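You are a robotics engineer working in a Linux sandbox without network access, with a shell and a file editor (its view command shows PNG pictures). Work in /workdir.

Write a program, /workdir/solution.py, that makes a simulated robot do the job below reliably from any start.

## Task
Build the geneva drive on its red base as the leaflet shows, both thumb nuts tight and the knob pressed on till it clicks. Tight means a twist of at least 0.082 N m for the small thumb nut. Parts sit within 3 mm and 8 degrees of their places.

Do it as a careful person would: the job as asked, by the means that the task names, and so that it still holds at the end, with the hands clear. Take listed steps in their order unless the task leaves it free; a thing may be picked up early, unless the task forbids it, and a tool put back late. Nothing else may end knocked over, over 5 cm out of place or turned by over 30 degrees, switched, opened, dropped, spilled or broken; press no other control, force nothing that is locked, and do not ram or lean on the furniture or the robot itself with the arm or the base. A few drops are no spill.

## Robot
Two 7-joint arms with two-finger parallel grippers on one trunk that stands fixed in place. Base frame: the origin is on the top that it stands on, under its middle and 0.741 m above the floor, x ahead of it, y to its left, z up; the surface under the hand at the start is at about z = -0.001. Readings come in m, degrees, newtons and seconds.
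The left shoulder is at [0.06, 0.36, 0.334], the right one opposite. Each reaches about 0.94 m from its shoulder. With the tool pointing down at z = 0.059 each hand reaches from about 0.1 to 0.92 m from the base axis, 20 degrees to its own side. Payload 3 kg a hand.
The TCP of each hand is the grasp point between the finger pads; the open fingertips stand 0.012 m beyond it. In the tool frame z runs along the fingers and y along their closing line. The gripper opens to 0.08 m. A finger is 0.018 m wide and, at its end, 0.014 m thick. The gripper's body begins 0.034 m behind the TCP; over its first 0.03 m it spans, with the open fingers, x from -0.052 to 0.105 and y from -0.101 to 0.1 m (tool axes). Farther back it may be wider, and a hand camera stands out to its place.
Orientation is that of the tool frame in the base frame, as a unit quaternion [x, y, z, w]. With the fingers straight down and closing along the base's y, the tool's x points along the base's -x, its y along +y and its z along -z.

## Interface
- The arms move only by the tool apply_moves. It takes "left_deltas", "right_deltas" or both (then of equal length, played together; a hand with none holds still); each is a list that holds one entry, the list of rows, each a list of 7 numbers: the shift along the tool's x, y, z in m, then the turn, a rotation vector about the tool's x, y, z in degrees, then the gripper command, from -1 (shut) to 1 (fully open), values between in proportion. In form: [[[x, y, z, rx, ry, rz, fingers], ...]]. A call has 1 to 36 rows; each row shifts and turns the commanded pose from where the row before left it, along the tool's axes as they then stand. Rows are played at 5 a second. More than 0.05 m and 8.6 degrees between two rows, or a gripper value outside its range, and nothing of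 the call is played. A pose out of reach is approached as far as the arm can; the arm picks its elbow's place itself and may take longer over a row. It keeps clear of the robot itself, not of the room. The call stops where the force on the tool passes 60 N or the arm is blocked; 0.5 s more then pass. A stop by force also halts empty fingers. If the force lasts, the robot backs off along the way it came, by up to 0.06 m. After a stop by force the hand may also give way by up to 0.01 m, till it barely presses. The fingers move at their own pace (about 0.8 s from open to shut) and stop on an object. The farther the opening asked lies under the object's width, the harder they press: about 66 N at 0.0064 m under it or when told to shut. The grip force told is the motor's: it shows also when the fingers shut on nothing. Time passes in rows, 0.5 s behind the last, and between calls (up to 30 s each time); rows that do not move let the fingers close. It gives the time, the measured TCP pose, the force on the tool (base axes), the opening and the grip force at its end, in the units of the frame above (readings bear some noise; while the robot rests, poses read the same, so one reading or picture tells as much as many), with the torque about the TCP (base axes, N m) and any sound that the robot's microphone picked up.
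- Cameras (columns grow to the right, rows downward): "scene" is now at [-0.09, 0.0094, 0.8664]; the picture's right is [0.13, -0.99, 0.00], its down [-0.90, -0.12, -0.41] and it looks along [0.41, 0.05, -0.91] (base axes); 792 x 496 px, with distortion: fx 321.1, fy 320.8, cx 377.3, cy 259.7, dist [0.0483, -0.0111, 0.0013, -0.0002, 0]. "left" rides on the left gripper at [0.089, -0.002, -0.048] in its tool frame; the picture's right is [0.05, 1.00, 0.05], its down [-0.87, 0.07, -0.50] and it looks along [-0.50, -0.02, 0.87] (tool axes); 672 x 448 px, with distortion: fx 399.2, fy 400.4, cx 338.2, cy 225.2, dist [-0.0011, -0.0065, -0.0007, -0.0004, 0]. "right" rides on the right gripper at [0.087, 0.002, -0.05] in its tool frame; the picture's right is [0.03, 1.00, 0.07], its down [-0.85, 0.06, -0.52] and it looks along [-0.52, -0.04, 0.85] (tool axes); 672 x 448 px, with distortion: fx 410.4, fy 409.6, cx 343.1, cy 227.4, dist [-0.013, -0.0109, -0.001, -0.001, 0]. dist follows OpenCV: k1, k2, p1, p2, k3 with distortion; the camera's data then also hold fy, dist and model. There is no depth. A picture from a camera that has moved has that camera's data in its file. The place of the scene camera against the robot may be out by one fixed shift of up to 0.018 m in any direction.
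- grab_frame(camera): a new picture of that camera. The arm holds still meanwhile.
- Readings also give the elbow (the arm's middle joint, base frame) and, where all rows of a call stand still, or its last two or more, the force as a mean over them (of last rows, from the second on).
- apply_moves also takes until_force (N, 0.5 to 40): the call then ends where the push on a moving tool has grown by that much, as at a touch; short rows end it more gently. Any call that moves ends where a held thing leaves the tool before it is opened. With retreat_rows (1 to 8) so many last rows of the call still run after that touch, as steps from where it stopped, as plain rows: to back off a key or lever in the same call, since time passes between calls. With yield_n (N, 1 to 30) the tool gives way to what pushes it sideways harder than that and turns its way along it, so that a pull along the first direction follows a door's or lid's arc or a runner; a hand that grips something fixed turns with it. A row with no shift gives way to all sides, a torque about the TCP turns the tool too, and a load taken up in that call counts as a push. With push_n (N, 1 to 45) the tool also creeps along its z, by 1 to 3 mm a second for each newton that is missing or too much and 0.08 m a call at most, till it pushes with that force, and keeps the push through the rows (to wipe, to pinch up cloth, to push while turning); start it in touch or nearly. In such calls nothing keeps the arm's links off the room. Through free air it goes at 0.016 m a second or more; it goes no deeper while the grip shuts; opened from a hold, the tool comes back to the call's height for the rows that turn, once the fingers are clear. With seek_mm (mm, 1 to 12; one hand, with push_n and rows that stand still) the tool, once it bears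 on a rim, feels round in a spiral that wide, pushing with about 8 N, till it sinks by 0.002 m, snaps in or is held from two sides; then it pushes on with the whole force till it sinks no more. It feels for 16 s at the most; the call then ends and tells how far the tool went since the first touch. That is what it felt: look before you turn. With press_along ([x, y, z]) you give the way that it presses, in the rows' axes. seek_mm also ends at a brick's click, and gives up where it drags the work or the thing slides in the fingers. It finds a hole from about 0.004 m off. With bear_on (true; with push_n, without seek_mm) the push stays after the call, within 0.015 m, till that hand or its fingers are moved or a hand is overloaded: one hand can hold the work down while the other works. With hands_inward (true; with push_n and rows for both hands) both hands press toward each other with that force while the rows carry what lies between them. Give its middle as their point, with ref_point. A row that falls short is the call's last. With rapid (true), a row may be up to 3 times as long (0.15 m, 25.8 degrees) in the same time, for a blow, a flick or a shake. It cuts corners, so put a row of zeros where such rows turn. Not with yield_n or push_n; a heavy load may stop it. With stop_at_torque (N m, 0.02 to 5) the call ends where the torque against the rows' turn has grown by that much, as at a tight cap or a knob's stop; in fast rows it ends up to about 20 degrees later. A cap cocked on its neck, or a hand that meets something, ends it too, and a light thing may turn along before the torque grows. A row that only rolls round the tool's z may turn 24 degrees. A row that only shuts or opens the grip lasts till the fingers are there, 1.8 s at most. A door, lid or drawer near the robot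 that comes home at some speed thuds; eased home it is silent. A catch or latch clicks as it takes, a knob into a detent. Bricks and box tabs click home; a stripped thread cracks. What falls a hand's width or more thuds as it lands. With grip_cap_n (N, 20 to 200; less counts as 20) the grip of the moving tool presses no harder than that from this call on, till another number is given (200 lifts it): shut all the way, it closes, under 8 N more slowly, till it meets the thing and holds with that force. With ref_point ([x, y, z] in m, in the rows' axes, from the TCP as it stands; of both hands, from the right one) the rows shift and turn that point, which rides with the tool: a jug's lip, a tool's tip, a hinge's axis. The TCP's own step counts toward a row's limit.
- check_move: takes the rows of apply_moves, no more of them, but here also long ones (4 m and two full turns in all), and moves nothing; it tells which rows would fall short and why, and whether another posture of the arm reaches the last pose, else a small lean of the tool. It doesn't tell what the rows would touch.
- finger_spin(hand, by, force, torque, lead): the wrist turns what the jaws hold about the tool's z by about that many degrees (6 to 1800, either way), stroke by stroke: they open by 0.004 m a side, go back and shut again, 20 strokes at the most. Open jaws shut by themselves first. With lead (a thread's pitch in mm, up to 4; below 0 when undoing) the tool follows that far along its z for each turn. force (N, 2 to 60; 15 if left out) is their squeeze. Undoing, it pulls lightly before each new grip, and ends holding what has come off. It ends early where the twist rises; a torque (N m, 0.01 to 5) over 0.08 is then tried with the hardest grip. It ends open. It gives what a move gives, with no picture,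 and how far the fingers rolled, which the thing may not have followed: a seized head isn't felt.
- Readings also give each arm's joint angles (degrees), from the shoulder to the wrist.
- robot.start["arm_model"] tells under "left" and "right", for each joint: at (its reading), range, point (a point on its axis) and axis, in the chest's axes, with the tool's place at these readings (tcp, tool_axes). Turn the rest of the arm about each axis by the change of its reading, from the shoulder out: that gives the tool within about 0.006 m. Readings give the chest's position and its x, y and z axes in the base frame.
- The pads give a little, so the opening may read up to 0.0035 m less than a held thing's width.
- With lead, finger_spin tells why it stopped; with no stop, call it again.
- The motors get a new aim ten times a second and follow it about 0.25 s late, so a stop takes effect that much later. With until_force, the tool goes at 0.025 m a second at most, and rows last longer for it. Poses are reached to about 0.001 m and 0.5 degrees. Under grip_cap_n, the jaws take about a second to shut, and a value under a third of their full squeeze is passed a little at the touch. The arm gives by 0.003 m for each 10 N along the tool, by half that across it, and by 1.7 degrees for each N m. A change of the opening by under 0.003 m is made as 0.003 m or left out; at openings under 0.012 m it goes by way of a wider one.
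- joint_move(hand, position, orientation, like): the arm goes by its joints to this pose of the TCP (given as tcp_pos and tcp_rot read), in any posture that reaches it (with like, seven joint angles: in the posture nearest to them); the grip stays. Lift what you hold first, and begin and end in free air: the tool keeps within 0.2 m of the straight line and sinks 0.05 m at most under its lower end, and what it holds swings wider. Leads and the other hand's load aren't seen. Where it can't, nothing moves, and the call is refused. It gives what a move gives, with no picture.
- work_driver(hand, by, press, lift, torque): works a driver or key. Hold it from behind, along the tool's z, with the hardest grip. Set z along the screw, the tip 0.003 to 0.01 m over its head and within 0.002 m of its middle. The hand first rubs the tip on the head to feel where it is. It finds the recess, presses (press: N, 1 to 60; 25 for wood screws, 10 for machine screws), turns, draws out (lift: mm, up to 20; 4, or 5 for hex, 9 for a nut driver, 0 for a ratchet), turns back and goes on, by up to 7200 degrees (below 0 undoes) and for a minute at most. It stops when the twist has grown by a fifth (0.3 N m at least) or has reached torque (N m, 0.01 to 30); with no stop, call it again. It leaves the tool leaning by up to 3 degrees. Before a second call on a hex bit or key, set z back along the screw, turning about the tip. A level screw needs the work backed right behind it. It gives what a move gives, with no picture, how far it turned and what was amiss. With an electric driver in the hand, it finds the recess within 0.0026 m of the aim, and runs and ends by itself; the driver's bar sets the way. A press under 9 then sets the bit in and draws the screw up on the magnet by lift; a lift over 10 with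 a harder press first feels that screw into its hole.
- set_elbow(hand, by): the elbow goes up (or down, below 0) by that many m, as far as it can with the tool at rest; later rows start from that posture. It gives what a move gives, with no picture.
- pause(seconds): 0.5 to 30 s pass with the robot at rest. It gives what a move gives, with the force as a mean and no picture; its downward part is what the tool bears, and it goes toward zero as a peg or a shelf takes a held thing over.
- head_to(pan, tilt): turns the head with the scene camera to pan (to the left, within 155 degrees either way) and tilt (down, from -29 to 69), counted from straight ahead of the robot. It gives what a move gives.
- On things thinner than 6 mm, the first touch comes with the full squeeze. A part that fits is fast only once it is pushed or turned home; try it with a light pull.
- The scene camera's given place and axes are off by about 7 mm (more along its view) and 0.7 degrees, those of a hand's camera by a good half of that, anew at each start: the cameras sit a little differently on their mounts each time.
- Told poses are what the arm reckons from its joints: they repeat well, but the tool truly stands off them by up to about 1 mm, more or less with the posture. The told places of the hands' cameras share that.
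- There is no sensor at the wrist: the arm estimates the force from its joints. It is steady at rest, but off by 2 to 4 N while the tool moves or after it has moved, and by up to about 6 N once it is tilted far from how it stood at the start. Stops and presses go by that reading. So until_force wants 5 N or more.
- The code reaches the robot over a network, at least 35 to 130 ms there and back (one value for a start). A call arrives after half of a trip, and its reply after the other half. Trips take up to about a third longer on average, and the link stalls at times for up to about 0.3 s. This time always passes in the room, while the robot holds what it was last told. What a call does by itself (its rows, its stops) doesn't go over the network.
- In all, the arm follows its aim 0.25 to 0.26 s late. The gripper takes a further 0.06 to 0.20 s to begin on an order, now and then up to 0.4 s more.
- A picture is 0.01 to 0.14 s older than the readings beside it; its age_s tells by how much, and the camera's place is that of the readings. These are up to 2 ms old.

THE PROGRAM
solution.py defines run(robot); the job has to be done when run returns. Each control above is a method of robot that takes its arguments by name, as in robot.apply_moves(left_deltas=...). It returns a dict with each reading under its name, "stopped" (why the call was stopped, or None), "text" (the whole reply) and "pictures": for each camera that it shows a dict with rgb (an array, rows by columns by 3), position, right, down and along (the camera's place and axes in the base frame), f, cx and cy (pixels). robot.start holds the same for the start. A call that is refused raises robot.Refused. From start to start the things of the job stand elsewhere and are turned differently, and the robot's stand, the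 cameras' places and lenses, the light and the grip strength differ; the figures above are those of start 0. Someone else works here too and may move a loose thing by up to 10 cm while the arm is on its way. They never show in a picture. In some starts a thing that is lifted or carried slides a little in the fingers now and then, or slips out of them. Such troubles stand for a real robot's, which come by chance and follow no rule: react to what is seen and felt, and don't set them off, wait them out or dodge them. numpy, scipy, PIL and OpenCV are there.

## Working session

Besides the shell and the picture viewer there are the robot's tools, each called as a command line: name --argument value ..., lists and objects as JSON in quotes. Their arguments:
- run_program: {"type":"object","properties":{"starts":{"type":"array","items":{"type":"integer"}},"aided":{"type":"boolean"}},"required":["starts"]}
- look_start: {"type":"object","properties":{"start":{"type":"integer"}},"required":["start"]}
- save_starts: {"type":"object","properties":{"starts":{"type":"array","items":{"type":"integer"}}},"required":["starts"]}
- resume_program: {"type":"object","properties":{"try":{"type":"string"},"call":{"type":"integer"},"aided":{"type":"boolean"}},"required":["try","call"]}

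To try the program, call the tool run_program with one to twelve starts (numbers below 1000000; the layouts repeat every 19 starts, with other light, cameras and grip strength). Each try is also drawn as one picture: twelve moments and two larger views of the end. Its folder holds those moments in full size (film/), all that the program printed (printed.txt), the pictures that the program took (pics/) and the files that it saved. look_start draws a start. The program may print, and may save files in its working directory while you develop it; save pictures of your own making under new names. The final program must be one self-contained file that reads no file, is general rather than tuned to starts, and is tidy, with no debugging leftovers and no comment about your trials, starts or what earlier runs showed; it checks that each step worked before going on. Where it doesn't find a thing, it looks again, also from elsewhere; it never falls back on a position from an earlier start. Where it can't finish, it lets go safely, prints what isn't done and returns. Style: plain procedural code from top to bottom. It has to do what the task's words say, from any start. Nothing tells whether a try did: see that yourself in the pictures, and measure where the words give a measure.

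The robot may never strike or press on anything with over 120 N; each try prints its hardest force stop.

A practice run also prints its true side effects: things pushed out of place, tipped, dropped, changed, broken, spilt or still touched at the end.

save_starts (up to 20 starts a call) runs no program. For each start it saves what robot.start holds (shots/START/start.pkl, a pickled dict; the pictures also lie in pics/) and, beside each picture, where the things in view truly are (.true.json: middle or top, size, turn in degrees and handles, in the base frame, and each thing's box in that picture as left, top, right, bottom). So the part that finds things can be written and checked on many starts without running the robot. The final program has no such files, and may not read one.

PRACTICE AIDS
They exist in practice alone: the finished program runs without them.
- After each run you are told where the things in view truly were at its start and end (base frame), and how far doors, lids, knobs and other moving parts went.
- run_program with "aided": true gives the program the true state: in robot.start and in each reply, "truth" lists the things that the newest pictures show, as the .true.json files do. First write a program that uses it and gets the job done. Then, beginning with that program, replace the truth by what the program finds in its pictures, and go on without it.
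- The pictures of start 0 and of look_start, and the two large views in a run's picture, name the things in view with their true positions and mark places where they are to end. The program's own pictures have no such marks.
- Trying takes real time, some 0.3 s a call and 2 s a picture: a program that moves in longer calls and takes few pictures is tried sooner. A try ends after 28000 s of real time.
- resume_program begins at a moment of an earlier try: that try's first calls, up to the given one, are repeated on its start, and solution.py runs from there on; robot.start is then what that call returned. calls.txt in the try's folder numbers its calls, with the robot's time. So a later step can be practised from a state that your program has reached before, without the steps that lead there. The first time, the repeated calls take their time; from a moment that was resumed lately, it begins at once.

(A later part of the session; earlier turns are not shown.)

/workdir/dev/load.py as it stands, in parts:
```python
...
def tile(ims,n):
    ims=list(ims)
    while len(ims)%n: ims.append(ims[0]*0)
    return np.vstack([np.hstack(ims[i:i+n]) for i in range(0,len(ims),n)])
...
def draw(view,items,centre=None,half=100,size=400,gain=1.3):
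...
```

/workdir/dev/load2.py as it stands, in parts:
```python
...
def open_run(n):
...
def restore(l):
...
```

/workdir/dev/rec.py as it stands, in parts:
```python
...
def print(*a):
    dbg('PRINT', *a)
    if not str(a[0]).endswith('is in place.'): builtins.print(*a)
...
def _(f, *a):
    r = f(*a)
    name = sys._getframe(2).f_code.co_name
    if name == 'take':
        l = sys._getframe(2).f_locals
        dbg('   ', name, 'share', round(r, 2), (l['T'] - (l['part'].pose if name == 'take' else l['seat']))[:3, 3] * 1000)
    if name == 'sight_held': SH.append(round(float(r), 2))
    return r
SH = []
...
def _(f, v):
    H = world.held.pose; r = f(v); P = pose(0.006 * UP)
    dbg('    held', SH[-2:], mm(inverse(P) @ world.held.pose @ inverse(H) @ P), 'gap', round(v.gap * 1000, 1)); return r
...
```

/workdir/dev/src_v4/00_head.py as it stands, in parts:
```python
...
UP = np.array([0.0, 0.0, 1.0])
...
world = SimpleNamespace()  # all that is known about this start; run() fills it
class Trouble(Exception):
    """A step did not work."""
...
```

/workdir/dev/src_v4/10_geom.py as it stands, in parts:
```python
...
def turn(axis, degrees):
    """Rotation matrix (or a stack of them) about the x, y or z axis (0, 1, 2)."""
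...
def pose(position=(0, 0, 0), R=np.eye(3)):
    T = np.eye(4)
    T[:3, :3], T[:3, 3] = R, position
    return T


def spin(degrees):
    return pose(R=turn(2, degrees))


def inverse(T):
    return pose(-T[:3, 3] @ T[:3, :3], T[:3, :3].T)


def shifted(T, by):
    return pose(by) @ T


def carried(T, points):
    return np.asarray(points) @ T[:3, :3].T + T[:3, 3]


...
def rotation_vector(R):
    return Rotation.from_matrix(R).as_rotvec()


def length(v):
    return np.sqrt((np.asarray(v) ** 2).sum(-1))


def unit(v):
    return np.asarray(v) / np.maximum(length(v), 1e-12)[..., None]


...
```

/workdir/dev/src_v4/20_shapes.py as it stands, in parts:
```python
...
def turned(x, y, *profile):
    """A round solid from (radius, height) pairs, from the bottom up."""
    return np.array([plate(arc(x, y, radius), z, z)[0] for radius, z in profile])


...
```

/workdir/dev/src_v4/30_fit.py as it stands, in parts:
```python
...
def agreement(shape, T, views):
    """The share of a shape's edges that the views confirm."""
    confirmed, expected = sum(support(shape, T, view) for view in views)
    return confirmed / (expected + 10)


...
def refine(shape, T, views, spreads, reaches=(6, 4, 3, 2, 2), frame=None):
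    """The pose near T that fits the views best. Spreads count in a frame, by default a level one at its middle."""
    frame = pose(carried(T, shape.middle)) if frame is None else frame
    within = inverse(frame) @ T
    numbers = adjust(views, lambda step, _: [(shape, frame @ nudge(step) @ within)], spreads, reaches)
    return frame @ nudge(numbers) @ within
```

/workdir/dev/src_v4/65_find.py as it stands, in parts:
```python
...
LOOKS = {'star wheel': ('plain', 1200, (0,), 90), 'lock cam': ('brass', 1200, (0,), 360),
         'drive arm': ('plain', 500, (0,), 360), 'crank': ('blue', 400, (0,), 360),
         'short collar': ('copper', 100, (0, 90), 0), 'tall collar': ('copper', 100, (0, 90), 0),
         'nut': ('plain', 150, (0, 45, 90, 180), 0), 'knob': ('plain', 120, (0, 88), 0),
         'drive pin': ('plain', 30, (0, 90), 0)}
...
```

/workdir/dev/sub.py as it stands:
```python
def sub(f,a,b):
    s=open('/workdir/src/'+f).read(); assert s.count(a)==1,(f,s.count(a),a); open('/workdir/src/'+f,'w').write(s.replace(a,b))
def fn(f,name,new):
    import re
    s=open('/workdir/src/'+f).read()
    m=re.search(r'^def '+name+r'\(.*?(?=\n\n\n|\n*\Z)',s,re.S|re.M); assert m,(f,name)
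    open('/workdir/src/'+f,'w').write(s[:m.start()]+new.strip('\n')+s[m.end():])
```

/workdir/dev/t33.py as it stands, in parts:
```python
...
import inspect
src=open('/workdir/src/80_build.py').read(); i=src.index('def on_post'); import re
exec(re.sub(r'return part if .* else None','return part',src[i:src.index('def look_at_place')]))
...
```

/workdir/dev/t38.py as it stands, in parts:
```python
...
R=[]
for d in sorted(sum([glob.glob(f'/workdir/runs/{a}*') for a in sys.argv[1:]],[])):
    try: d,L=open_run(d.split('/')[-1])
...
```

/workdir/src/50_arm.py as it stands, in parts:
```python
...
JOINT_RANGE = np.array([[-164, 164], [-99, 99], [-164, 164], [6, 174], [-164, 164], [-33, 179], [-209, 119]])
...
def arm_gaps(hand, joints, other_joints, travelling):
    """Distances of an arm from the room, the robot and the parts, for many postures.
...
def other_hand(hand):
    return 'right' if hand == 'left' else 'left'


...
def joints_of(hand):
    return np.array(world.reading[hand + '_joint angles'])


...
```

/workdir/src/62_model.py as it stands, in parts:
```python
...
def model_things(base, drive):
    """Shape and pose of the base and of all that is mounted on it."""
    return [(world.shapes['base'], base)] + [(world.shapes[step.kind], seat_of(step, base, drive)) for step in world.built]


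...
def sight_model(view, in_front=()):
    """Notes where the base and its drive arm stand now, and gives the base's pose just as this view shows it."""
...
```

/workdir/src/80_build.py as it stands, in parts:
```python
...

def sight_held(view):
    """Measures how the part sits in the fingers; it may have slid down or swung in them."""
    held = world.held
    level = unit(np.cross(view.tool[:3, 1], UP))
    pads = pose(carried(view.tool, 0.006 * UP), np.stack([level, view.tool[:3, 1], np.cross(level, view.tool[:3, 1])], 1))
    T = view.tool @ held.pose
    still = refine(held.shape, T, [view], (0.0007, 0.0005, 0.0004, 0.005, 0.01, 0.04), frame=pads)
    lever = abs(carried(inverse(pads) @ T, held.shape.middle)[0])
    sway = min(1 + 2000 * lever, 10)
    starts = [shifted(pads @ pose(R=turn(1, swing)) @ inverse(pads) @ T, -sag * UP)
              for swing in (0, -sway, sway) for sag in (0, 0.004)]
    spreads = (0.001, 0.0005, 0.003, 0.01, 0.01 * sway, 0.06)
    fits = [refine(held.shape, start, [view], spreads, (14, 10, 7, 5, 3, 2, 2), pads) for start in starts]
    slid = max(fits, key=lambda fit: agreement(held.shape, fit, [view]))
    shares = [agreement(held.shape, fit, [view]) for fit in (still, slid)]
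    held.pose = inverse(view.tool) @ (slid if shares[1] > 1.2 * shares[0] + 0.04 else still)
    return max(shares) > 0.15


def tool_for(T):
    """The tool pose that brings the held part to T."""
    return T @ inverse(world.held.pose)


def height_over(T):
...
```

run_program --starts '[107,108,109,110,111,112,113,114,115,116]'

```text
start 107: the program ran to its end; ended at 950 s after 382 calls; force stops 0; side effects: none; picture: runs/031_start107/film.png
truly, at the start (base frame, m): model base middle [0.344, -0.047, 0.032], turned 19.0 degrees; short collar middle [0.467, -0.361, 0.01], turned 151.0 degrees; tall collar middle [0.447, 0.143, 0.015], turned 56.0 degrees; drive arm middle [0.212, 0.198, 0.025], turned -87.0 degrees; drive pin middle [0.426, 0.281, 0.017], turned 86.0 degrees; lock cam middle [0.331, 0.184, 0.015], turned -91.0 degrees; star wheel middle [0.311, -0.306, 0.014], turned -46.0 degrees; blue crank middle [0.373, -0.38, 0.014], turned -26.0 degrees; small thumb nut middle [0.405, -0.425, 0.012], turned -168.0 degrees; small thumb nut middle [0.27, 0.201, 0.012], turned 54.0 degrees; crank knob middle [0.324, -0.401, 0.013], turned -87.0 degrees; geneva drive leaflet middle [0.607, 0.016, 0.123], turned -81.0 degrees; star board middle [0.391, -0.328, -0.003], turned -94.0 degrees; cam board middle [0.327, 0.222, -0.003], turned -88.0 degrees
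truly, at the end (base frame, m): model base middle [0.344, -0.047, 0.032], turned 19.0 degrees; drive arm middle [0.305, -0.046, 0.04], turned 108.0 degrees; drive pin middle [0.294, -0.01, 0.034], turned 46.0 degrees; lock cam middle [0.312, -0.064, 0.041], turned 108.0 degrees; star wheel middle [0.379, -0.035, 0.041], turned 19.0 degrees; blue crank middle [0.316, -0.079, 0.063], turned 108.0 degrees; small thumb nut middle [0.379, -0.036, 0.061], turned -108.0 degrees; small thumb nut middle [0.31, -0.059, 0.073], turned 108.0 degrees; crank knob middle [0.324, -0.102, 0.078], turned 74.0 degrees
The geneva drive is built.

start 108: the program ran to its end; ended at 956 s after 407 calls; force stops 0; side effects: none; picture: runs/031_start108/film.png
truly, at the start (base frame, m): model base middle [0.297, -0.087, 0.041], turned -146.0 degrees; short collar middle [0.297, -0.358, 0.019], turned -106.0 degrees; tall collar middle [0.233, 0.292, 0.024], turned 41.0 degrees; drive arm middle [0.327, 0.117, 0.034], turned 51.0 degrees; drive pin middle [0.358, 0.339, 0.013], turned -42.0 degrees; lock cam middle [0.333, 0.264, 0.024], turned 51.0 degrees; star wheel middle [0.257, -0.275, 0.023], turned 138.0 degrees; blue crank middle [0.344, -0.312, 0.023], turned -166.0 degrees; small thumb nut middle [0.257, 0.156, 0.021], turned 96.0 degrees; small thumb nut middle [0.412, -0.2, 0.021], turned -102.0 degrees; crank knob middle [0.428, -0.288, 0.022], turned 32.0 degrees; geneva drive leaflet middle [0.609, -0.017, 0.132], turned -90.0 degrees; star board middle [0.339, -0.291, 0.006], turned -76.0 degrees
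truly, at the end (base frame, m): model base middle [0.298, -0.082, 0.041], turned -147.0 degrees; tall collar middle [0.267, -0.102, 0.027], turned 133.0 degrees; drive arm middle [0.337, -0.073, 0.049], turned -56.0 degrees; drive pin middle [0.358, -0.105, 0.043], turned -78.0 degrees; lock cam middle [0.326, -0.057, 0.05], turned -56.0 degrees; star wheel middle [0.267, -0.102, 0.05], turned -147.0 degrees; blue crank middle [0.317, -0.043, 0.072], turned -58.0 degrees; small thumb nut middle [0.329, -0.062, 0.083], turned -97.0 degrees; small thumb nut middle [0.267, -0.101, 0.071], turned 3.0 degrees; crank knob middle [0.304, -0.023, 0.088], turned 100.0 degrees
the drive pin is no longer where it was
The geneva drive is built.

start 109: the program ran to its end; ended at 1078 s after 460 calls; force stops 0; side effects: none; picture: runs/031_start109/film.png
truly, at the start (base frame, m): model base middle [0.282, -0.105, 0.029], turned -77.0 degrees; short collar middle [0.246, 0.154, 0.009], turned -40.0 degrees; tall collar middle [0.214, 0.197, 0.015], turned -3.0 degrees; drive arm middle [0.201, 0.284, 0.02], turned -109.0 degrees; drive pin middle [0.159, 0.085, 0.009], turned -14.0 degrees; lock cam middle [0.254, 0.101, 0.014], turned -9.0 degrees; star wheel middle [0.288, -0.307, 0.013], turned -97.0 degrees; blue crank middle [0.468, -0.363, 0.013], turned -7.0 degrees; small thumb nut middle [0.329, -0.446, 0.012], turned 145.0 degrees; small thumb nut middle [0.346, -0.246, 0.012], turned 102.0 degrees; crank knob middle [0.312, -0.393, 0.012], turned 54.0 degrees; geneva drive leaflet middle [0.563, -0.035, 0.125], turned -85.0 degrees; star board middle [0.348, -0.336, -0.002], turned -62.0 degrees
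truly, at the end (base frame, m): model base middle [0.283, -0.101, 0.029], turned -77.0 degrees; short collar middle [0.276, -0.07, 0.011], turned -50.0 degrees; drive arm middle [0.288, -0.067, 0.036], turned 12.0 degrees; drive pin middle [0.321, -0.06, 0.031], turned -76.0 degrees; lock cam middle [0.271, -0.071, 0.037], turned 13.0 degrees; star wheel middle [0.29, -0.133, 0.037], turned -77.0 degrees; blue crank middle [0.257, -0.074, 0.057], turned 14.0 degrees; small thumb nut middle [0.276, -0.07, 0.066], turned -107.0 degrees; small thumb nut middle [0.29, -0.133, 0.055], turned 158.0 degrees; crank knob middle [0.236, -0.08, 0.071], turned 29.0 degrees
The geneva drive is built.

start 110: the program ran to its end; ended at 874 s after 381 calls; force stops 0; side effects: none; picture: runs/031_start110/film.png
truly, at the start (base frame, m): model base middle [0.356, 0.058, 0.033], turned 34.0 degrees; short collar middle [0.3, 0.32, 0.011], turned 127.0 degrees; tall collar middle [0.468, 0.392, 0.017], turned -51.0 degrees; drive arm middle [0.424, 0.377, 0.026], turned -78.0 degrees; drive pin middle [0.312, 0.245, 0.011], turned -124.0 degrees; lock cam middle [0.492, 0.323, 0.016], turned 90.0 degrees; star wheel middle [0.319, -0.151, 0.015], turned 167.0 degrees; blue crank middle [0.419, -0.181, 0.015], turned -63.0 degrees; small thumb nut middle [0.392, -0.357, 0.014], turned -51.0 degrees; small thumb nut middle [0.2, -0.285, 0.014], turned -136.0 degrees; crank knob middle [0.411, -0.234, 0.015], turned 135.0 degrees; geneva drive leaflet middle [0.644, 0.1, 0.125], turned -100.0 degrees; cam board middle [0.389, 0.31, -0.001], turned -88.0 degrees; star board middle [0.312, -0.249, -0.001], turned -97.0 degrees
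truly, at the end (base frame, m): model base middle [0.355, 0.059, 0.033], turned 33.0 degrees; tall collar middle [0.385, 0.078, 0.019], turned -89.0 degrees; drive arm middle [0.319, 0.052, 0.04], turned 121.0 degrees; drive pin middle [0.3, 0.083, 0.034], turned -135.0 degrees; lock cam middle [0.329, 0.036, 0.041], turned 122.0 degrees; star wheel middle [0.385, 0.078, 0.041], turned -147.0 degrees; blue crank middle [0.336, 0.023, 0.062], turned 121.0 degrees; small thumb nut middle [0.385, 0.078, 0.061], turned -125.0 degrees; small thumb nut middle [0.326, 0.04, 0.072], turned 119.0 degrees; crank knob middle [0.349, 0.003, 0.077], turned 4.0 degrees
The geneva drive is built.

start 111: the program ran to its end; ended at 871 s after 388 calls; force stops 0; side effects: none; picture: runs/031_start111/film.png
truly, at the start (base frame, m): model base middle [0.29, 0.026, 0.029], turned 158.0 degrees; short collar middle [0.482, 0.17, 0.009], turned -132.0 degrees; tall collar middle [0.396, 0.208, 0.014], turned -35.0 degrees; drive arm middle [0.311, 0.218, 0.022], turned 149.0 degrees; drive pin middle [0.432, 0.382, 0.003], turned -9.0 degrees; lock cam middle [0.518, 0.257, 0.014], turned -164.0 degrees; star wheel middle [0.264, -0.166, 0.013], turned -69.0 degrees; blue crank middle [0.424, -0.172, 0.009], turned -126.0 degrees; small thumb nut middle [0.395, -0.238, 0.011], turned -150.0 degrees; small thumb nut middle [0.376, -0.317, 0.011], turned 147.0 degrees; crank knob middle [0.321, -0.269, 0.012], turned -63.0 degrees; geneva drive leaflet middle [0.605, -0.024, 0.123], turned -104.0 degrees; cam board middle [0.415, 0.242, -0.003], turned -102.0 degrees; star board middle [0.292, -0.25, -0.003], turned -100.0 degrees
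truly, at the end (base frame, m): model base middle [0.293, 0.029, 0.029], turned 157.0 degrees; drive arm middle [0.32, 0.004, 0.036], turned -112.0 degrees; drive pin middle [0.306, -0.028, 0.031], turned -59.0 degrees; lock cam middle [0.327, 0.021, 0.037], turned -113.0 degrees; star wheel middle [0.262, 0.042, 0.037], turned -23.0 degrees; blue crank middle [0.332, 0.034, 0.058], turned -113.0 degrees; small thumb nut middle [0.262, 0.042, 0.056], turned -123.0 degrees; small thumb nut middle [0.325, 0.016, 0.067], turned 164.0 degrees; crank knob middle [0.341, 0.055, 0.072], turned 58.0 degrees
The geneva drive is built.

start 112: the program ran to its end; ended at 885 s after 419 calls; force stops 0; side effects: none; picture: runs/031_start112/film.png
truly, at the start (base frame, m): model base middle [0.348, 0.019, 0.03], turned 174.0 degrees; short collar middle [0.372, -0.274, 0.009], turned -120.0 degrees; tall collar middle [0.368, 0.365, 0.015], turned 162.0 degrees; drive arm middle [0.255, 0.304, 0.023], turned -16.0 degrees; drive pin middle [0.363, 0.209, 0.003], turned -156.0 degrees; lock cam middle [0.264, 0.376, 0.014], turned 110.0 degrees; star wheel middle [0.336, -0.151, 0.013], turned -84.0 degrees; blue crank middle [0.411, -0.164, 0.013], turned -74.0 degrees; small thumb nut middle [0.209, -0.269, 0.002], turned 21.0 degrees; small thumb nut middle [0.317, 0.408, 0.011], turned 10.0 degrees; crank knob middle [0.446, -0.285, 0.012], turned -38.0 degrees; geneva drive leaflet middle [0.62, 0.01, 0.123], turned -94.0 degrees; star board middle [0.348, -0.211, -0.003], turned -98.0 degrees; cam board middle [0.35, 0.347, -0.003], turned -86.0 degrees
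truly, at the end (base frame, m): model base middle [0.348, 0.019, 0.03], turned 174.0 degrees; drive arm middle [0.381, 0.002, 0.038], turned -97.0 degrees; drive pin middle [0.376, -0.034, 0.032], turned 175.0 degrees; lock cam middle [0.383, 0.021, 0.039], turned -98.0 degrees; star wheel middle [0.313, 0.023, 0.039], turned -96.0 degrees; blue crank middle [0.385, 0.036, 0.06], turned -97.0 degrees; small thumb nut middle [0.313, 0.023, 0.058], turned -5.0 degrees; small thumb nut middle [0.382, 0.016, 0.07], turned -45.0 degrees; crank knob middle [0.388, 0.059, 0.075], turned 38.0 degrees
the nut slipped out of the fingers
The geneva drive is built.

start 113: the program ran to its end; ended at 982 s after 401 calls; force stops 0; side effects: none; picture: runs/031_start113/film.png
truly, at the start (base frame, m): model base middle [0.267, 0.106, 0.033], turned -76.0 degrees; short collar middle [0.282, -0.086, 0.012], turned 10.0 degrees; tall collar middle [0.211, -0.235, 0.017], turned -21.0 degrees; drive arm middle [0.226, -0.162, 0.026], turned 59.0 degrees; drive pin middle [0.392, -0.258, 0.018], turned 126.0 degrees; lock cam middle [0.354, -0.121, 0.017], turned -118.0 degrees; star wheel middle [0.289, 0.389, 0.016], turned -12.0 degrees; blue crank middle [0.386, 0.426, 0.016], turned -14.0 degrees; small thumb nut middle [0.387, 0.379, 0.014], turned 71.0 degrees; small thumb nut middle [0.419, -0.199, 0.006], turned 85.0 degrees; crank knob middle [0.268, -0.268, 0.015], turned -33.0 degrees; geneva drive leaflet middle [0.583, 0.193, 0.126], turned -89.0 degrees; star board middle [0.336, 0.356, -0.001], turned -95.0 degrees; cam board middle [0.289, -0.173, -0.001], turned -95.0 degrees
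truly, at the end (base frame, m): model base middle [0.268, 0.108, 0.033], turned -77.0 degrees; drive arm middle [0.273, 0.145, 0.041], turned 13.0 degrees; drive pin middle [0.308, 0.153, 0.035], turned 146.0 degrees; lock cam middle [0.254, 0.141, 0.042], turned 13.0 degrees; star wheel middle [0.276, 0.074, 0.042], turned 13.0 degrees; blue crank middle [0.24, 0.137, 0.063], turned 13.0 degrees; small thumb nut middle [0.26, 0.142, 0.073], turned -100.0 degrees; small thumb nut middle [0.276, 0.074, 0.061], turned -99.0 degrees; crank knob middle [0.217, 0.132, 0.078], turned 87.0 degrees
The geneva drive is built.

start 114: the program ran to its end; ended at 1059 s after 482 calls; force stops 0; side effects: none; picture: runs/031_start114/film.png
truly, at the start (base frame, m): model base middle [0.27, 0.07, 0.039], turned -123.0 degrees; short collar middle [0.249, 0.401, 0.018], turned 180.0 degrees; tall collar middle [0.388, 0.424, 0.023], turned 64.0 degrees; drive arm middle [0.435, 0.403, 0.032], turned -82.0 degrees; drive pin middle [0.278, 0.475, 0.012], turned -114.0 degrees; lock cam middle [0.345, 0.235, 0.02], turned -67.0 degrees; star wheel middle [0.223, -0.088, 0.022], turned 3.0 degrees; blue crank middle [0.317, -0.162, 0.022], turned 92.0 degrees; small thumb nut middle [0.116, -0.136, 0.02], turned -13.0 degrees; small thumb nut middle [0.108, -0.204, 0.02], turned 107.0 degrees; crank knob middle [0.285, -0.335, 0.009], turned -38.0 degrees; geneva drive leaflet middle [0.524, -0.039, 0.132], turned -103.0 degrees; cam board middle [0.356, 0.352, 0.006], turned -78.0 degrees; star board middle [0.219, -0.178, 0.006], turned -117.0 degrees
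truly, at the end (base frame, m): model base middle [0.27, 0.072, 0.039], turned -123.0 degrees; tall collar middle [0.251, 0.043, 0.025], turned -4.0 degrees; drive arm middle [0.301, 0.093, 0.046], turned -32.0 degrees; drive pin middle [0.331, 0.074, 0.041], turned -169.0 degrees; lock cam middle [0.285, 0.104, 0.047], turned -32.0 degrees; star wheel middle [0.251, 0.043, 0.047], turned 57.0 degrees; blue crank middle [0.272, 0.112, 0.068], turned -32.0 degrees; small thumb nut middle [0.251, 0.043, 0.067], turned 98.0 degrees; small thumb nut middle [0.289, 0.101, 0.078], turned 141.0 degrees; crank knob middle [0.252, 0.124, 0.083], turned 54.0 degrees
the right arm finds no free way
the right arm finds no free way
the crank is no longer where it was
the right arm finds no free way
the right arm finds no free way
the right arm finds no free way
the right arm finds no free way
the right arm does not get there
The geneva drive is built.

start 115: the program ran to its end; ended at 835 s after 374 calls; force stops 0; side effects: none; picture: runs/031_start115/film.png
truly, at the start (base frame, m): model base middle [0.358, 0.011, 0.032], turned -93.0 degrees; short collar middle [0.252, 0.249, 0.01], turned -133.0 degrees; tall collar middle [0.174, 0.226, 0.016], turned -81.0 degrees; drive arm middle [0.385, 0.181, 0.025], turned -153.0 degrees; drive pin middle [0.208, 0.175, 0.009], turned -2.0 degrees; lock cam middle [0.202, 0.339, 0.015], turned -160.0 degrees; star wheel middle [0.288, -0.213, 0.014], turned 98.0 degrees; blue crank middle [0.419, -0.226, 0.014], turned 171.0 degrees; small thumb nut middle [0.422, -0.275, 0.013], turned -167.0 degrees; small thumb nut middle [0.411, -0.179, 0.013], turned 35.0 degrees; crank knob middle [0.501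, -0.303, 0.013], turned -154.0 degrees; geneva drive leaflet middle [0.597, 0.045, 0.123], turned -74.0 degrees; star board middle [0.385, -0.281, -0.003], turned -66.0 degrees; cam board middle [0.273, 0.257, -0.003], turned -78.0 degrees
truly, at the end (base frame, m): model base middle [0.358, 0.012, 0.032], turned -93.0 degrees; drive arm middle [0.374, 0.048, 0.04], turned -4.0 degrees; drive pin middle [0.411, 0.045, 0.034], turned -22.0 degrees; lock cam middle [0.354, 0.049, 0.041], turned -4.0 degrees; star wheel middle [0.356, -0.024, 0.041], turned 86.0 degrees; blue crank middle [0.339, 0.05, 0.063], turned -4.0 degrees; small thumb nut middle [0.36, 0.048, 0.073], turned 71.0 degrees; small thumb nut middle [0.356, -0.024, 0.061], turned -74.0 degrees; crank knob middle [0.315, 0.051, 0.078], turned 63.0 degrees
joint_move was refused: it found no way there; nothing moved
The geneva drive is built.

start 116: the program ran to its end; ended at 1079 s after 491 calls; force stops 0; side effects: none; picture: runs/031_start116/film.png
truly, at the start (base frame, m): model base middle [0.351, 0.02, 0.03], turned -71.0 degrees; short collar middle [0.335, 0.258, 0.009], turned -49.0 degrees; tall collar middle [0.464, 0.377, 0.014], turned 96.0 degrees; drive arm middle [0.434, 0.225, 0.023], turned -62.0 degrees; drive pin middle [0.354, 0.205, 0.003], turned -174.0 degrees; lock cam middle [0.549, 0.356, 0.014], turned -102.0 degrees; star wheel middle [0.2, -0.243, 0.013], turned -109.0 degrees; blue crank middle [0.351, -0.225, 0.013], turned 92.0 degrees; small thumb nut middle [0.292, -0.266, 0.011], turned 152.0 degrees; small thumb nut middle [0.232, -0.142, 0.011], turned 29.0 degrees; crank knob middle [0.368, -0.328, 0.012], turned 0.0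 degrees; geneva drive leaflet middle [0.562, -0.094, 0.123], turned -103.0 degrees; cam board middle [0.415, 0.306, -0.003], turned -111.0 degrees; star board middle [0.28, -0.248, -0.003], turned -107.0 degrees
truly, at the end (base frame, m): model base middle [0.351, 0.021, 0.03], turned -71.0 degrees; tall collar middle [0.363, -0.011, 0.016], turned 28.0 degrees; drive arm middle [0.352, 0.058, 0.037], turned 20.0 degrees; drive pin middle [0.385, 0.071, 0.031], turned 168.0 degrees; lock cam middle [0.335, 0.052, 0.038], turned 20.0 degrees; star wheel middle [0.363, -0.012, 0.038], turned -160.0 degrees; blue crank middle [0.32, 0.047, 0.059], turned 20.0 degrees; small thumb nut middle [0.34, 0.054, 0.069], turned 8.0 degrees; small thumb nut middle [0.363, -0.011, 0.057], turned 109.0 degrees; crank knob middle [0.299, 0.039, 0.074], turned 44.0 degrees
the lock cam does not go onto its seat
The geneva drive is built.
```

```bash
cd /workdir && for d in runs/0{28,31}_*; do echo -n "$(grep -c 'finger_spin.*\] the twist' $d/debug.txt)/$(grep finger_spin $d/debug.txt | grep -vc None)/$(grep -c finger_spin $d/debug.txt) "; done; echo; grep -h -A2 "torque asked" runs/0{28,31}_*/debug.txt | grep model | sed 's/.*\] \[//; s/\].*//' | awk '{printf "%s ", $3}'; echo; grep -h -A2 "torque asked" runs/0{28,31}_*/debug.txt | grep on_post | sed 's/.*nut //' | tr '\n' ' '; echo; grep -B40 -A12 "does not go onto" runs/031_start116/debug.txt | grep -v "'until_force': 11" | cut -c1-140; grep -B2 -A8 "take lock cam" runs/031_start116/debug.txt | cut -c1-140
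```

```text
2/2/33 2/2/32 2/2/30 2/2/27 2/2/34 2/2/26 2/2/28 2/2/37 2/2/35 2/2/29 2/2/34 2/2/26 2/2/26 2/2/24 2/2/32 2/2/32 2/2/26 2/2/34 
-0.11 0.15 0.1 -0.15 0.29 -0.3 -0.07 0.01 -6.97 -0.17 0.3 -0.09 0.14 -0.25 -0.04 -0.22 0.05 -0.18 -0.06 -0.17 -0.02 0.01 -0.28 -0.19 -0.14 -0.55 0.19 -0.17 0.06 0.02 0.25 -0.36 0.11 -0.03 -0.08 0.04 
(0.49, 1.0) (0.48, 0.1) (0.61, 0.7) (0.54, 0.4) (0.56, 0.2) (0.41, 0.7) (0.6, 0.8) (0.49, 0.3) (0.61, 0.5) (0.41, 0.5) (0.59, 0.9) (0.51, 0.4) (0.58, 0.5) (0.52, 0.2) (0.64, 0.4) (0.61, 0.1) (0.6, 0.7) (0.49, 0.2) (0.62, 0.8) (0.46, 0.1) (0.66, 0.5) (0.49, 0.6) (0.67, 0.6) (0.48, 0.4) (0.58, 0.9) (0.52, 0.3) (0.56, 0.7) (0.57, 0.4) (0.58, 1.0) (0.42, 0.5) (0.63, 0.6) (0.47, 0.5) (0.58, 0.8) (0.46, 0.5) (0.61, 0.9) (0.5, 0.5) 
[160 t226 v39] close lock cam ('lock cam', array([548.82, 356.28,  13.49]), 'lean', 0, 'weight', 1150)
[160 t226 v39] take lock cam left tilt 0 w 26.3 cost 0.7 [  2.  18.  -1. 139.   1.  22. -63.]
[164 t231 v40]     take share 0.76 [ 0.13 -0.25 -0.17]
[167 t235 v40]    taken gap 25.8
[171 t243 v41]     held [0.7, 0.76] [ 0.63 -0.31 -0.18] [ 0.05 -1.74  0.06] gap 25.3
[171 t243 v41]     model 0.54 1227 [ 0.16 -0.24 -0.2 ] [ 0.08  0.   -0.06] drive -2.6
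[172 t245 v41]     lower to [339.55  54.31  50.84]
[173 t248 v41]     apply_moves {'until_force': 7} [339.9  54.3  81.4] F [-0.1, 0.8, -3.8] stopped in row 11 (left hand): the force on the to
[174 t250 v41]     apply_moves {'until_force': 15} [340.2  54.5  80.9] F [0.3, 1.0, -3.6] stopped in row 4 (left hand): the force on the too
[192 t268 v41]     lowered False [ 1.05  0.29 29.36]
[195 t271 v42]     held [0.69, 0.74] [-0.02  0.07 -0.17] [-0.23  3.03 -0.58] gap 25.3
[195 t271 v42]     model 0.55 1243 [-0.11 -0.1  -0.09] [0.06 0.06 0.11] drive -1.9
[196 t272 v42]     lower to [339.23  54.02  50.81]
[197 t275 v42]     apply_moves {'until_force': 7} [339.7  54.4  81.1] F [0.4, 0.1, -2.4] stopped in row 11 (left hand): the force on the too
[198 t277 v42]     apply_moves {'until_force': 15} [340.4  55.3  78.8] F [0.9, 1.8, -2.3] stopped in row 5 (left hand): the force on the too
[216 t295 v42]     lowered False [ 1.17  1.38 27.79]
[219 t298 v43]     held [0.17, 0.71] [-0.02 -0.05 -0.31] [-0.17  7.33 -0.08] gap 25.3
[219 t298 v43]     model 0.51 1275 [ 0.14 -0.15 -0.12] [0.07 0.05 0.02] drive -1.4
[220 t300 v43]     lower to [338.64  53.26  50.4 ]
[221 t302 v43]     apply_moves {'until_force': 7} [339.2  54.1  83. ] F [-0.9, 1.1, -4.1] stopped in row 10 (left hand): the force on the to
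[222 t304 v43]     apply_moves {'until_force': 15} [339.7  53.9  79.5] F [-0.8, 1.1, -0.8] stopped in row 6 (left hand): the force on the to
[240 t323 v43]     lowered False [ 1.06  1.14 29.4 ]
[241 t325 v43] PRINT the lock cam does not go onto its seat
[242 t326 v43] set_down [0.49 0.34 0.  ] 0
[246 t331 v44]     held [0.67, 0.71] [ 0.    0.04 -0.21] [ 0.1   3.25 -0.53] gap 25.3
[248 t336 v44]     apply_moves {'until_force': 7} [489.7 339.4  26.8] F [0.1, 0.3, -1.4] stopped in row 9 (left hand): the force on the tool
[253 t341 v46]     model 0.76 1876 [-0.18 -0.16 -0.1 ] [ 0.09  0.01 -0.03] drive 0.5
[253 t341 v46]     on_post lock cam None
[255 t344 v47]     model 0.79 2033 [-0.04  0.22  0.07] [0.08 0.04 0.01] drive 0.1
[255 t344 v47]     on_post lock cam None
[259 t350 v49] close lock cam ('lock cam', array([486.07, 342.83,  13.45]), 'lean', 0, 'weight', 1201)
[259 t350 v49] take lock cam left tilt 0 w 26.3 cost 0.6 [  4.  12.  -1. 150.   1.  17.   5.]
[263 t354 v50]     take share 0.79 [-0.05 -0.08  0.02]
[266 t358 v50]    taken gap 25.6
[271 t365 v51]     held [0.76, 0.75] [ 0.15 -0.29 -0.26] [-0.08 -0.04 -0.01] gap 25.4
[154 t220 v37] PRINT The drive pin is in place.
[160 t226 v39] close lock cam ('lock cam', array([548.82, 356.28,  13.49]), 'lean', 0, 'weight', 1150)
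[160 t226 v39] take lock cam left tilt 0 w 26.3 cost 0.7 [  2.  18.  -1. 139.   1.  22. -63.]
[164 t231 v40]     take share 0.76 [ 0.13 -0.25 -0.17]
[167 t235 v40]    taken gap 25.8
[171 t243 v41]     held [0.7, 0.76] [ 0.63 -0.31 -0.18] [ 0.05 -1.74  0.06] gap 25.3
[171 t243 v41]     model 0.54 1227 [ 0.16 -0.24 -0.2 ] [ 0.08  0.   -0.06] drive -2.6
[172 t245 v41]     lower to [339.55  54.31  50.84]
[173 t248 v41]     apply_moves {'until_force': 7} [339.9  54.3  81.4] F [-0.1, 0.8, -3.8] stopped in row 11 (left hand): the force on the to
[174 t250 v41]     apply_moves {'until_force': 15} [340.2  54.5  80.9] F [0.3, 1.0, -3.6] stopped in row 4 (left hand): the force on the too
[177 t253 v41]     apply_moves {'until_force': 11} [340.2  54.5  80.6] F [0.4, 0.5, -3.0] stopped in row 5 (left hand): the force on the too
--
[255 t344 v47]     on_post lock cam None
[259 t350 v49] close lock cam ('lock cam', array([486.07, 342.83,  13.45]), 'lean', 0, 'weight', 1201)
[259 t350 v49] take lock cam left tilt 0 w 26.3 cost 0.6 [  4.  12.  -1. 150.   1.  17.   5.]
[263 t354 v50]     take share 0.79 [-0.05 -0.08  0.02]
[266 t358 v50]    taken gap 25.6
[271 t365 v51]     held [0.76, 0.75] [ 0.15 -0.29 -0.26] [-0.08 -0.04 -0.01] gap 25.4
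[271 t365 v51]     model 0.57 1318 [ 0.16  0.45 -0.14] [ 0.06  0.02 -0.  ] drive -0.4
[272 t367 v51]     lower to [339.33  53.83  50.1 ]
[273 t373 v51]     lowered True [ 0.07 -0.53  0.2 ]
[276 t376 v52]     model 0.75 1674 [ 0.08 -0.09  0.18] [0.02 0.02 0.  ] drive -0.2
[276 t376 v52]     on_post lock cam (0.79, -0.0)
```

```bash
cd /workdir && cat > dev/t35.py <<'E'
exec(open('/workdir/dev/load2.py').read())
ims=[]
for a in sys.argv[1:]:
    run,i=a.split(':'); d,L=open_run(run); v=restore(L[int(i)])
    if world.held: sight_held(v)
    held=[(world.held.shape,v.tool@world.held.pose)] if world.held else []
    try: sight_model(v,held)
    except Trouble: pass
    items=model_things(world.base,world.drive)+held
    v.others=items
    ims.append(draw(v,items,half=336,size=720)[120:600])
cv2.imwrite('dev/a.png',tile(ims,min(2,len(ims))))
E
python3 dev/t35.py 031_start116:41 031_start116:51; grep -h " v3[3-7]\].*model" runs/031_start116/debug.txt | cut -c1-140; for d in runs/0{15,22,23,28,31}_*; do awk '/take lock cam/{f=1} /drive -?[0-9]/{if(f==1){printf "%s>%s ",p,$NF; f=2}; p=$NF} f==2&&/until_force/{n++} f==2&&/lowered/{printf "(%d) ",n; exit}' $d/debug.txt; done
```

```text
[149 t211 v36]     model 0.88 2011 [-0.44  0.36 -0.17] [ 0.   -0.02  0.02] drive -0.4
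[154 t220 v37]     model 0.74 1752 [ 0.24 -0.32 -0.15] [-0.04 -0.03  0.02] drive 0.1
0.7>-0.0 (0) -0.8>-0.9 (1) 1.3>-0.9 (0) 2.1>-0.7 (1) 2.5>2.1 (8) -3.1>-1.1 (0) -0.1>3.0 (1) -7.9>-6.6 (0) 0.1>1.1 (1) 0.6>0.1 (0) 0.4>-0.4 (1) -1.4>-2.1 (1) -1.0>-0.3 (1) -1.6>1.7 (1) -0.4>0.7 (1) 0.9>1.4 (0) 0.6>-0.7 (1) 1.3>1.8 (4) -0.9>-1.1 (1) 0.9>0.3 (1) 0.4>1.7 (0) -2.5>0.6 (1) -0.6>0.3 (0) 0.5>3.0 (1) -0.8>-1.3 (1) -1.8>0.7 (0) 0.1>-1.7 (1) 0.3>1.4 (1) 1.5>0.1 (1) -1.6>-1.6 (1) -0.7>0.6 (1) -2.3>0.1 (1) -0.9>-0.4 (1) 0.7>-0.2 (0) 1.4>1.2 (1) -1.8>-0.5 (1) 0.7>0.2 (1) 1.9>0.8 (1) 0.1>-2.6 (8) 
```

View /workdir/dev/a.png

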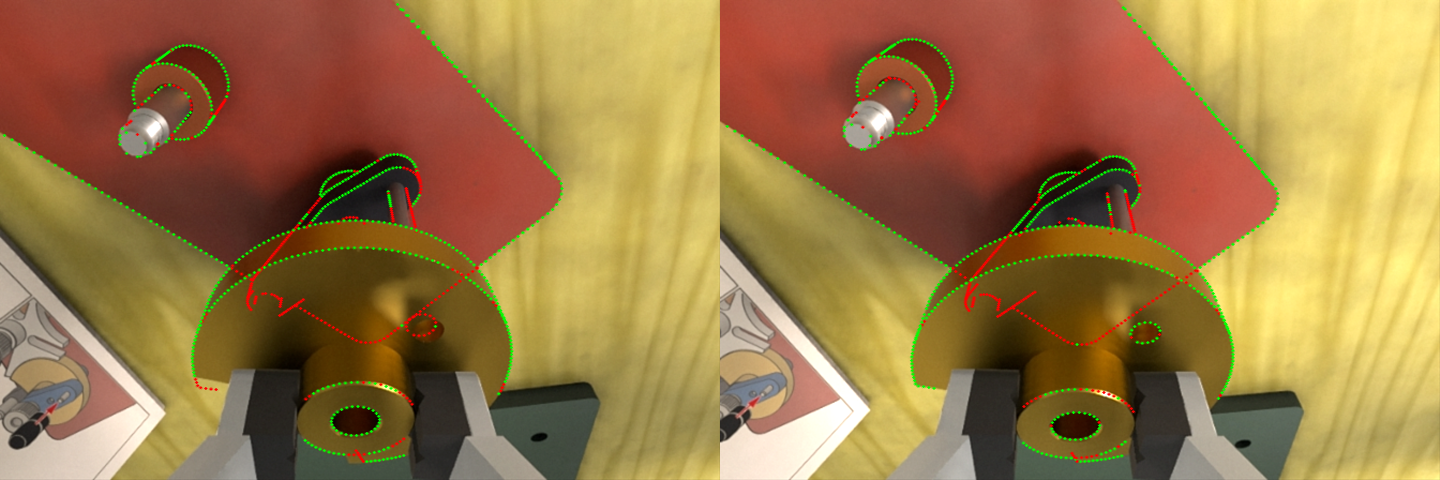

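```bash
cd /workdir && python3 - <<'E'
exec(open('dev/sub.py').read())
fn('80_build.py','sight_held','''
def sight_held(view):
    """Measures how the part sits in the fingers, where it may have slid, swung or turned. Tells whether it shows."""
    held, across = world.held, view.tool[:3, 1]
    level = unit(np.cross(across, UP))
    pads = pose(carried(view.tool, 0.006 * UP), np.stack([level, across, np.cross(level, across)], 1))

    def best_fit(starts, spreads, reaches):
        fits = [refine(held.shape, start, [view], spreads, reaches, pads) for start in starts]
        return max(((T, agreement(held.shape, T, [view])) for T in fits), key=lambda fit: fit[1])

    before, slightly = view.tool @ held.pose, (0.0007, 0.0005, 0.0004, 0.005, 0.01, 0.04)
    T, share = best_fit([before], slightly, (6, 4, 3, 2, 2))
    sway = min(1 + 2000 * abs(carried(inverse(pads) @ before, held.shape.middle)[0]), 10)
    starts = [shifted(pads @ pose(R=turn(1, swing)) @ inverse(pads) @ before, -sag * UP)
              for swing in (0, -sway, sway) for sag in (0, 0.004)]
    slid = best_fit(starts, (0.001, 0.0005, 0.003, 0.01, 0.01 * sway, 0.06), (14, 10, 7, 5, 3, 2, 2))
    T, share = slid if slid[1] > 1.2 * share + 0.04 else (T, share)
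    if LOOKS[held.kind][3]:
        spun = best_fit([T @ spin(yaw) for yaw in (-10, -7, -4, 4, 7, 10)], slightly, (4, 3, 2, 2))
        T, share = spun if spun[1] > share + 0.02 else (T, share)
    held.pose = inverse(view.tool) @ T
    return share > 0.15
''')
s=open('dev/rec.py').read()
s=s.replace("if name == 'sight_held': SH.append","if 'sight_held' in [fr.name for fr in traceback.extract_stack(limit=6)]: SH.append")
s=s.replace("H = world.held.pose; r = f(v)","SH.clear(); H = world.held.pose; r = f(v)").replace("SH[-2:]","[SH[0], max(SH)]")
open('dev/rec.py','w').write(s)
E
cat > dev/t39.py <<'E'
exec(open('/workdir/dev/load2.py').read())
new=sight_held
s=open('/workdir/dev/src_v4/80_build.py').read(); exec(s[s.index('def sight_held'):s.index('def tool_for')]); old=sight_held
n=0
for d in sorted(sum([glob.glob(f'/workdir/runs/{a}*') for a in sys.argv[1:]],[])):
    try: d,L=open_run(d.split('/')[-1])
    except Exception: continue
    lines=open(d+'/debug.txt').read().split('\n')
    for i,l in enumerate(L):
        if l['world']['held'] and 'line_up' in l['tag'] and LOOKS[l['world']['held']['kind']][3]:
            v=restore(l); h=world.held; P=h.pose; old(v); A=h.pose; h.pose=P; new(v); B=h.pose; n+=1
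            D=np.degrees(rotation_vector((inverse(A)@B)[:3,:3])); st=sum('until_force' in x for x in lines if f' v{i}]' in x)
            if length(D)>0.7 or st>2: print(d[-11:],i,h.kind,D.round(1),[round(agreement(h.shape,v.tool@X,[v]),2) for X in (A,B)],'stops',st)
print(n)
E
python3 dev/t39.py 015 022 023 028 031 | sed 's/np.float64//g'
```

```text
015_start81 48 lock cam [0. 0. 0.] [(0.67), (0.67)] stops 8
022_start89 57 star wheel [0. 0. 0.] [(0.81), (0.81)] stops 8
023_start90 55 crank [0. 0. 0.] [(0.73), (0.73)] stops 7
023_start90 56 crank [0. 0. 0.] [(0.73), (0.73)] stops 7
023_start90 57 crank [0. 0. 0.] [(0.73), (0.73)] stops 7
023_start93 57 lock cam [-0.1 -0.1  2.9] [(0.6), (0.65)] stops 4
28_start102 55 crank [0. 0. 0.] [(0.8), (0.8)] stops 6
31_start116 41 lock cam [ 0.1 -0.3 -6.2] [(0.7), (0.76)] stops 8
31_start116 42 lock cam [-0.1  0.2 -7.7] [(0.69), (0.75)] stops 8
31_start116 43 lock cam [ 0.   0.  -7.9] [(0.71), (0.76)] stops 8
163
```

```bash
cd /workdir && for d in runs/0{22,23,28,31}_*; do grep -B1 "no free way" $d/debug.txt | grep -v "no free way" | grep -v '^--' | cut -c1-130 | sed "s|^|${d:5} |"; done; grep -h REFUSED runs/0{28,31}_*/debug.txt | cut -c1-260 | awk '!s[$13 $14 $15]++'
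```

```text
023_start90 [243 t383 v53] take crank left tilt 30 w 22.9 cost 5.5 [  70.   66.  -11.   57.  -23.   43. -105.]
023_start95 [307 t651 v72] take nut right tilt 0 w 26.1 cost 3.5 [ 126.   13.  -60.  158. -144.  -19. -145.]
023_start95 [353 t888 v79] take knob right tilt -58 w 18.6 cost 5.9 [-18.   2.  29. 161. -35.  44. -19.]
028_start106 [137 t209 v32] PRINT The drive arm is in place.
028_start90 [468 t1070 v90] take knob left tilt 72 w 17.3 cost 7.7 [ 47.  62.  38.  75. -58.  49.  65.]
028_start90 [474 t1083 v92] take knob left tilt 72 w 17.3 cost 7.9 [ 42.  67.  49.  74. -69.  55.  71.]
031_start114 [90 t135 v22] PRINT The short collar is in place.
031_start114 [340 t668 v72] take nut right tilt 0 w 26.1 cost 3.6 [ 122.   12.  -56.  157. -147.  -19. -155.]
[104 t142 v24] REFUSED right [26.2, 54.2, 52.0, 97.1, -61.9, 53.3, -176.2] [25.2, 67.8, 66.2, 91.3, -66.4, 67.6, -173.0] [-30.7, -25.0, 0.6, 120.0, 0.2, 85.0, -75.4] [[155.69  14.05 336.41  12.26 125.89]]
[418 t973 v79] REFUSED right [7.8, -14.1, -0.4, 168.5, -84.0, -23.3, 0.5] [39.8, -7.0, -3.6, 146.9, -37.7, 23.2, -4.4] [-30.7, -25.1, 0.5, 120.2, 0.4, 84.9, -75.4] [[ 78.04 197.87 183.74 319.97 218.98]]
[54 t86 v18] REFUSED right [22.3, 52.6, 52.0, 96.5, -30.1, 43.1, -41.3] [27.4, 58.4, 55.9, 101.5, -43.4, 46.6, -61.0] [-30.5, -25.0, 0.4, 120.0, 0.2, 85.1, -75.2] [[127.38  16.71 327.93  17.05  76.47]]
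[337 t773 v64] REFUSED left [6.9, -54.6, 17.1, 151.2, -57.8, 116.4, -132.2] [-23.4, -94.0, 16.5, 169.0, -56.4, 130.0, -95.0] [-28.7, -55.1, -0.7, 135.0, -0.5, 100.0, -74.2] [[132.69  45.35  27.04 290.05 218.  ]]
```

```bash
cd /workdir && cat > dev/t40.py <<'E'
exec(open('/workdir/dev/load2.py').read())
def rrt(hand, goal, detour):
    start, other = joints_of(hand), joints_of(other_hand(hand))
    at_ends = arm_gaps(hand, np.array([start, goal]), other, True).min(1)
    needed = np.minimum([0.025, 0.017, 0.01, 0.01, 0.01, 0.01], at_ends - 0.002)
    def free(a, b):
        steps = np.linspace(a, b, int(np.abs(b - a).max() / 3) + 3)
        return (arm_gaps(hand, steps, other, True).min(1) >= needed).all()
    if not detour and free(start, goal):
        return [goal]
    outward, inward = [[start]], [[goal]]
    for spread in np.linspace(5, 50, 500):
        swerve = world.random.normal(0, spread, 7) * [1, 1, 1, 1, 1, 1, 0.5]
        ends = []
        for ways, toward in ((outward, goal), (inward, start)):
            way = ways[world.random.integers(len(ways))]
            stop = np.clip(way[-1] + 0.15 * (toward - way[-1]) + swerve, JOINT_RANGE[:, 0] + 5, JOINT_RANGE[:, 1] - 5)
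            if free(way[-1], stop):
                way = way + [stop]
                ways += [way] * (len(way) < 4)
            ends.append(way)
        if len(ends[0]) + len(ends[1]) > 2 + detour and free(ends[0][-1], ends[1][-1]):
            return ends[0][1:] + ends[1][::-1]
    raise Trouble('no')
for run,i,hand,q in (('023_start90',53,'left',[70,66,-11,57,-23,43,-105]),('023_start95',72,'right',[126,13,-60,158,-144,-19,-145]),('023_start95',79,'right',[-18,2,29,161,-35,44,-19]),('028_start90',90,'left',[47,62,38,75,-58,49,65]),('028_start90',92,'left',[42,67,49,74,-69,55,71]),('031_start114',72,'right',[122,12,-56,157,-147,-19,-155])):
    d,L=open_run(run); restore(L[i]); q=np.array(q,float); o=other_hand(hand)
    world.reading=dict(world.reading); world.reading[o+'_joint angles']=world.parked[o]
    G=arm_gaps(hand,np.linspace(joints_of(hand),q,40),world.parked[o],True)*1000
    print(run,joints_of(hand),'ends',G[:,0].round(),G[:,-1].round(),'min',G.min(1).round(),G.argmin(1))
    for f in (way_to,rrt):
        r=[];t=time.time()
        for k in range(8):
            try: w=f(hand,q,k%2); r.append((len(w),round(np.abs(np.diff([joints_of(hand)]+w,axis=0)).max(1).sum())))
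            except Trouble: r.append(0)
        print('   ',r,round((time.time()-t)/8,2))
E
python3 dev/t40.py
```

```text
023_start90 [-30.3 -25.3   0.2 120.3   0.   84.7 -75. ] ends [ 72. 365. 283. 420. 230. 165.] [ 24. 126. 376.  74.  31.  45.] min [-209.  126.  283.   74.   31. -118.] [19 39  0 39 39 21]
    [0, (3, 127), (3, 183), (3, 157), (3, 209), (3, 163), 0, 0] 0.22
    [(6, 286), (5, 187), (5, 216), (6, 219), (6, 277), (6, 157), (6, 214), (6, 166)] 0.5
023_start95 [-11.  -55.1   0.6 135.1   0.3  99.9 -55.6] ends [ 26. 208. 177. 435. 223. 172.] [ 31.  34.  49. 199.  23.  35.] min [-53.  34.  49. 187.  11.  12.] [11 39 39 31 32 15]
    [0, 0, 0, 0, 0, 0, 0, 0] 0.28
    [(6, 240), (5, 274), (5, 253), (5, 218), (6, 228), (5, 207), (5, 228), (6, 213)] 0.38
023_start95 [-11.  -55.1   0.6 135.    0.3 100.  -55.6] ends [ 26. 208. 177. 435. 223. 172.] [ 44. 123.  75. 443.  21.  35.] min [-23. 123.  75. 408.  21.  35.] [23 39 39 18 39 39]
    [(3, 85), (3, 62), (3, 71), (3, 71), (3, 63), (3, 63), (3, 66), (3, 68)] 0.04
    [(5, 83), (5, 86), (3, 62), (4, 78), (3, 65), (5, 89), (4, 82), (4, 80)] 0.02
028_start90 [-30.7 -24.9   0.6 119.9   0.1  85.1 -74.9] ends [ 70. 367. 284. 421. 230. 163.] [ 90.  43. 357.  12.  21.  34.] min [-132.   43.  284.   12.   21.  -50.] [17 39  0 39 39 17]
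    [0, 0, 0, 0, 0, (3, 198), 0, 0] 0.32
    [(7, 196), (5, 170), (5, 168), (7, 199), (7, 169), (6, 200), (6, 157), (7, 166)] 0.28
028_start90 [-30.6 -24.9   0.6 119.9   0.1  85.1 -74.9] ends [ 70. 367. 284. 421. 230. 163.] [113.  30. 356.   7.  25.  38.] min [-129.   30.  284.    7.   25.  -45.] [16 39  0 39 39 17]
    [0, 0, 0, 0, 0, (3, 203), 0, 0] 0.32
    [(6, 162), (6, 170), (4, 153), (6, 190), (7, 217), (5, 196), (7, 183), (6, 220)] 0.28
031_start114 [-10.9 -54.9   0.4 134.9   0.3 100.2 -55.6] ends [ 25. 209. 178. 435. 223. 171.] [ 23.  46.  54. 194.  25.  37.] min [-51.  46.  54. 184.  14.   9.] [11 39 39 31 35 15]
    [0, 0, 0, 0, 0, 0, 0, 0] 0.28
    [(6, 288), (7, 263), (5, 176), (7, 240), (5, 196), (5, 192), (5, 238), (4, 219)] 0.43
```

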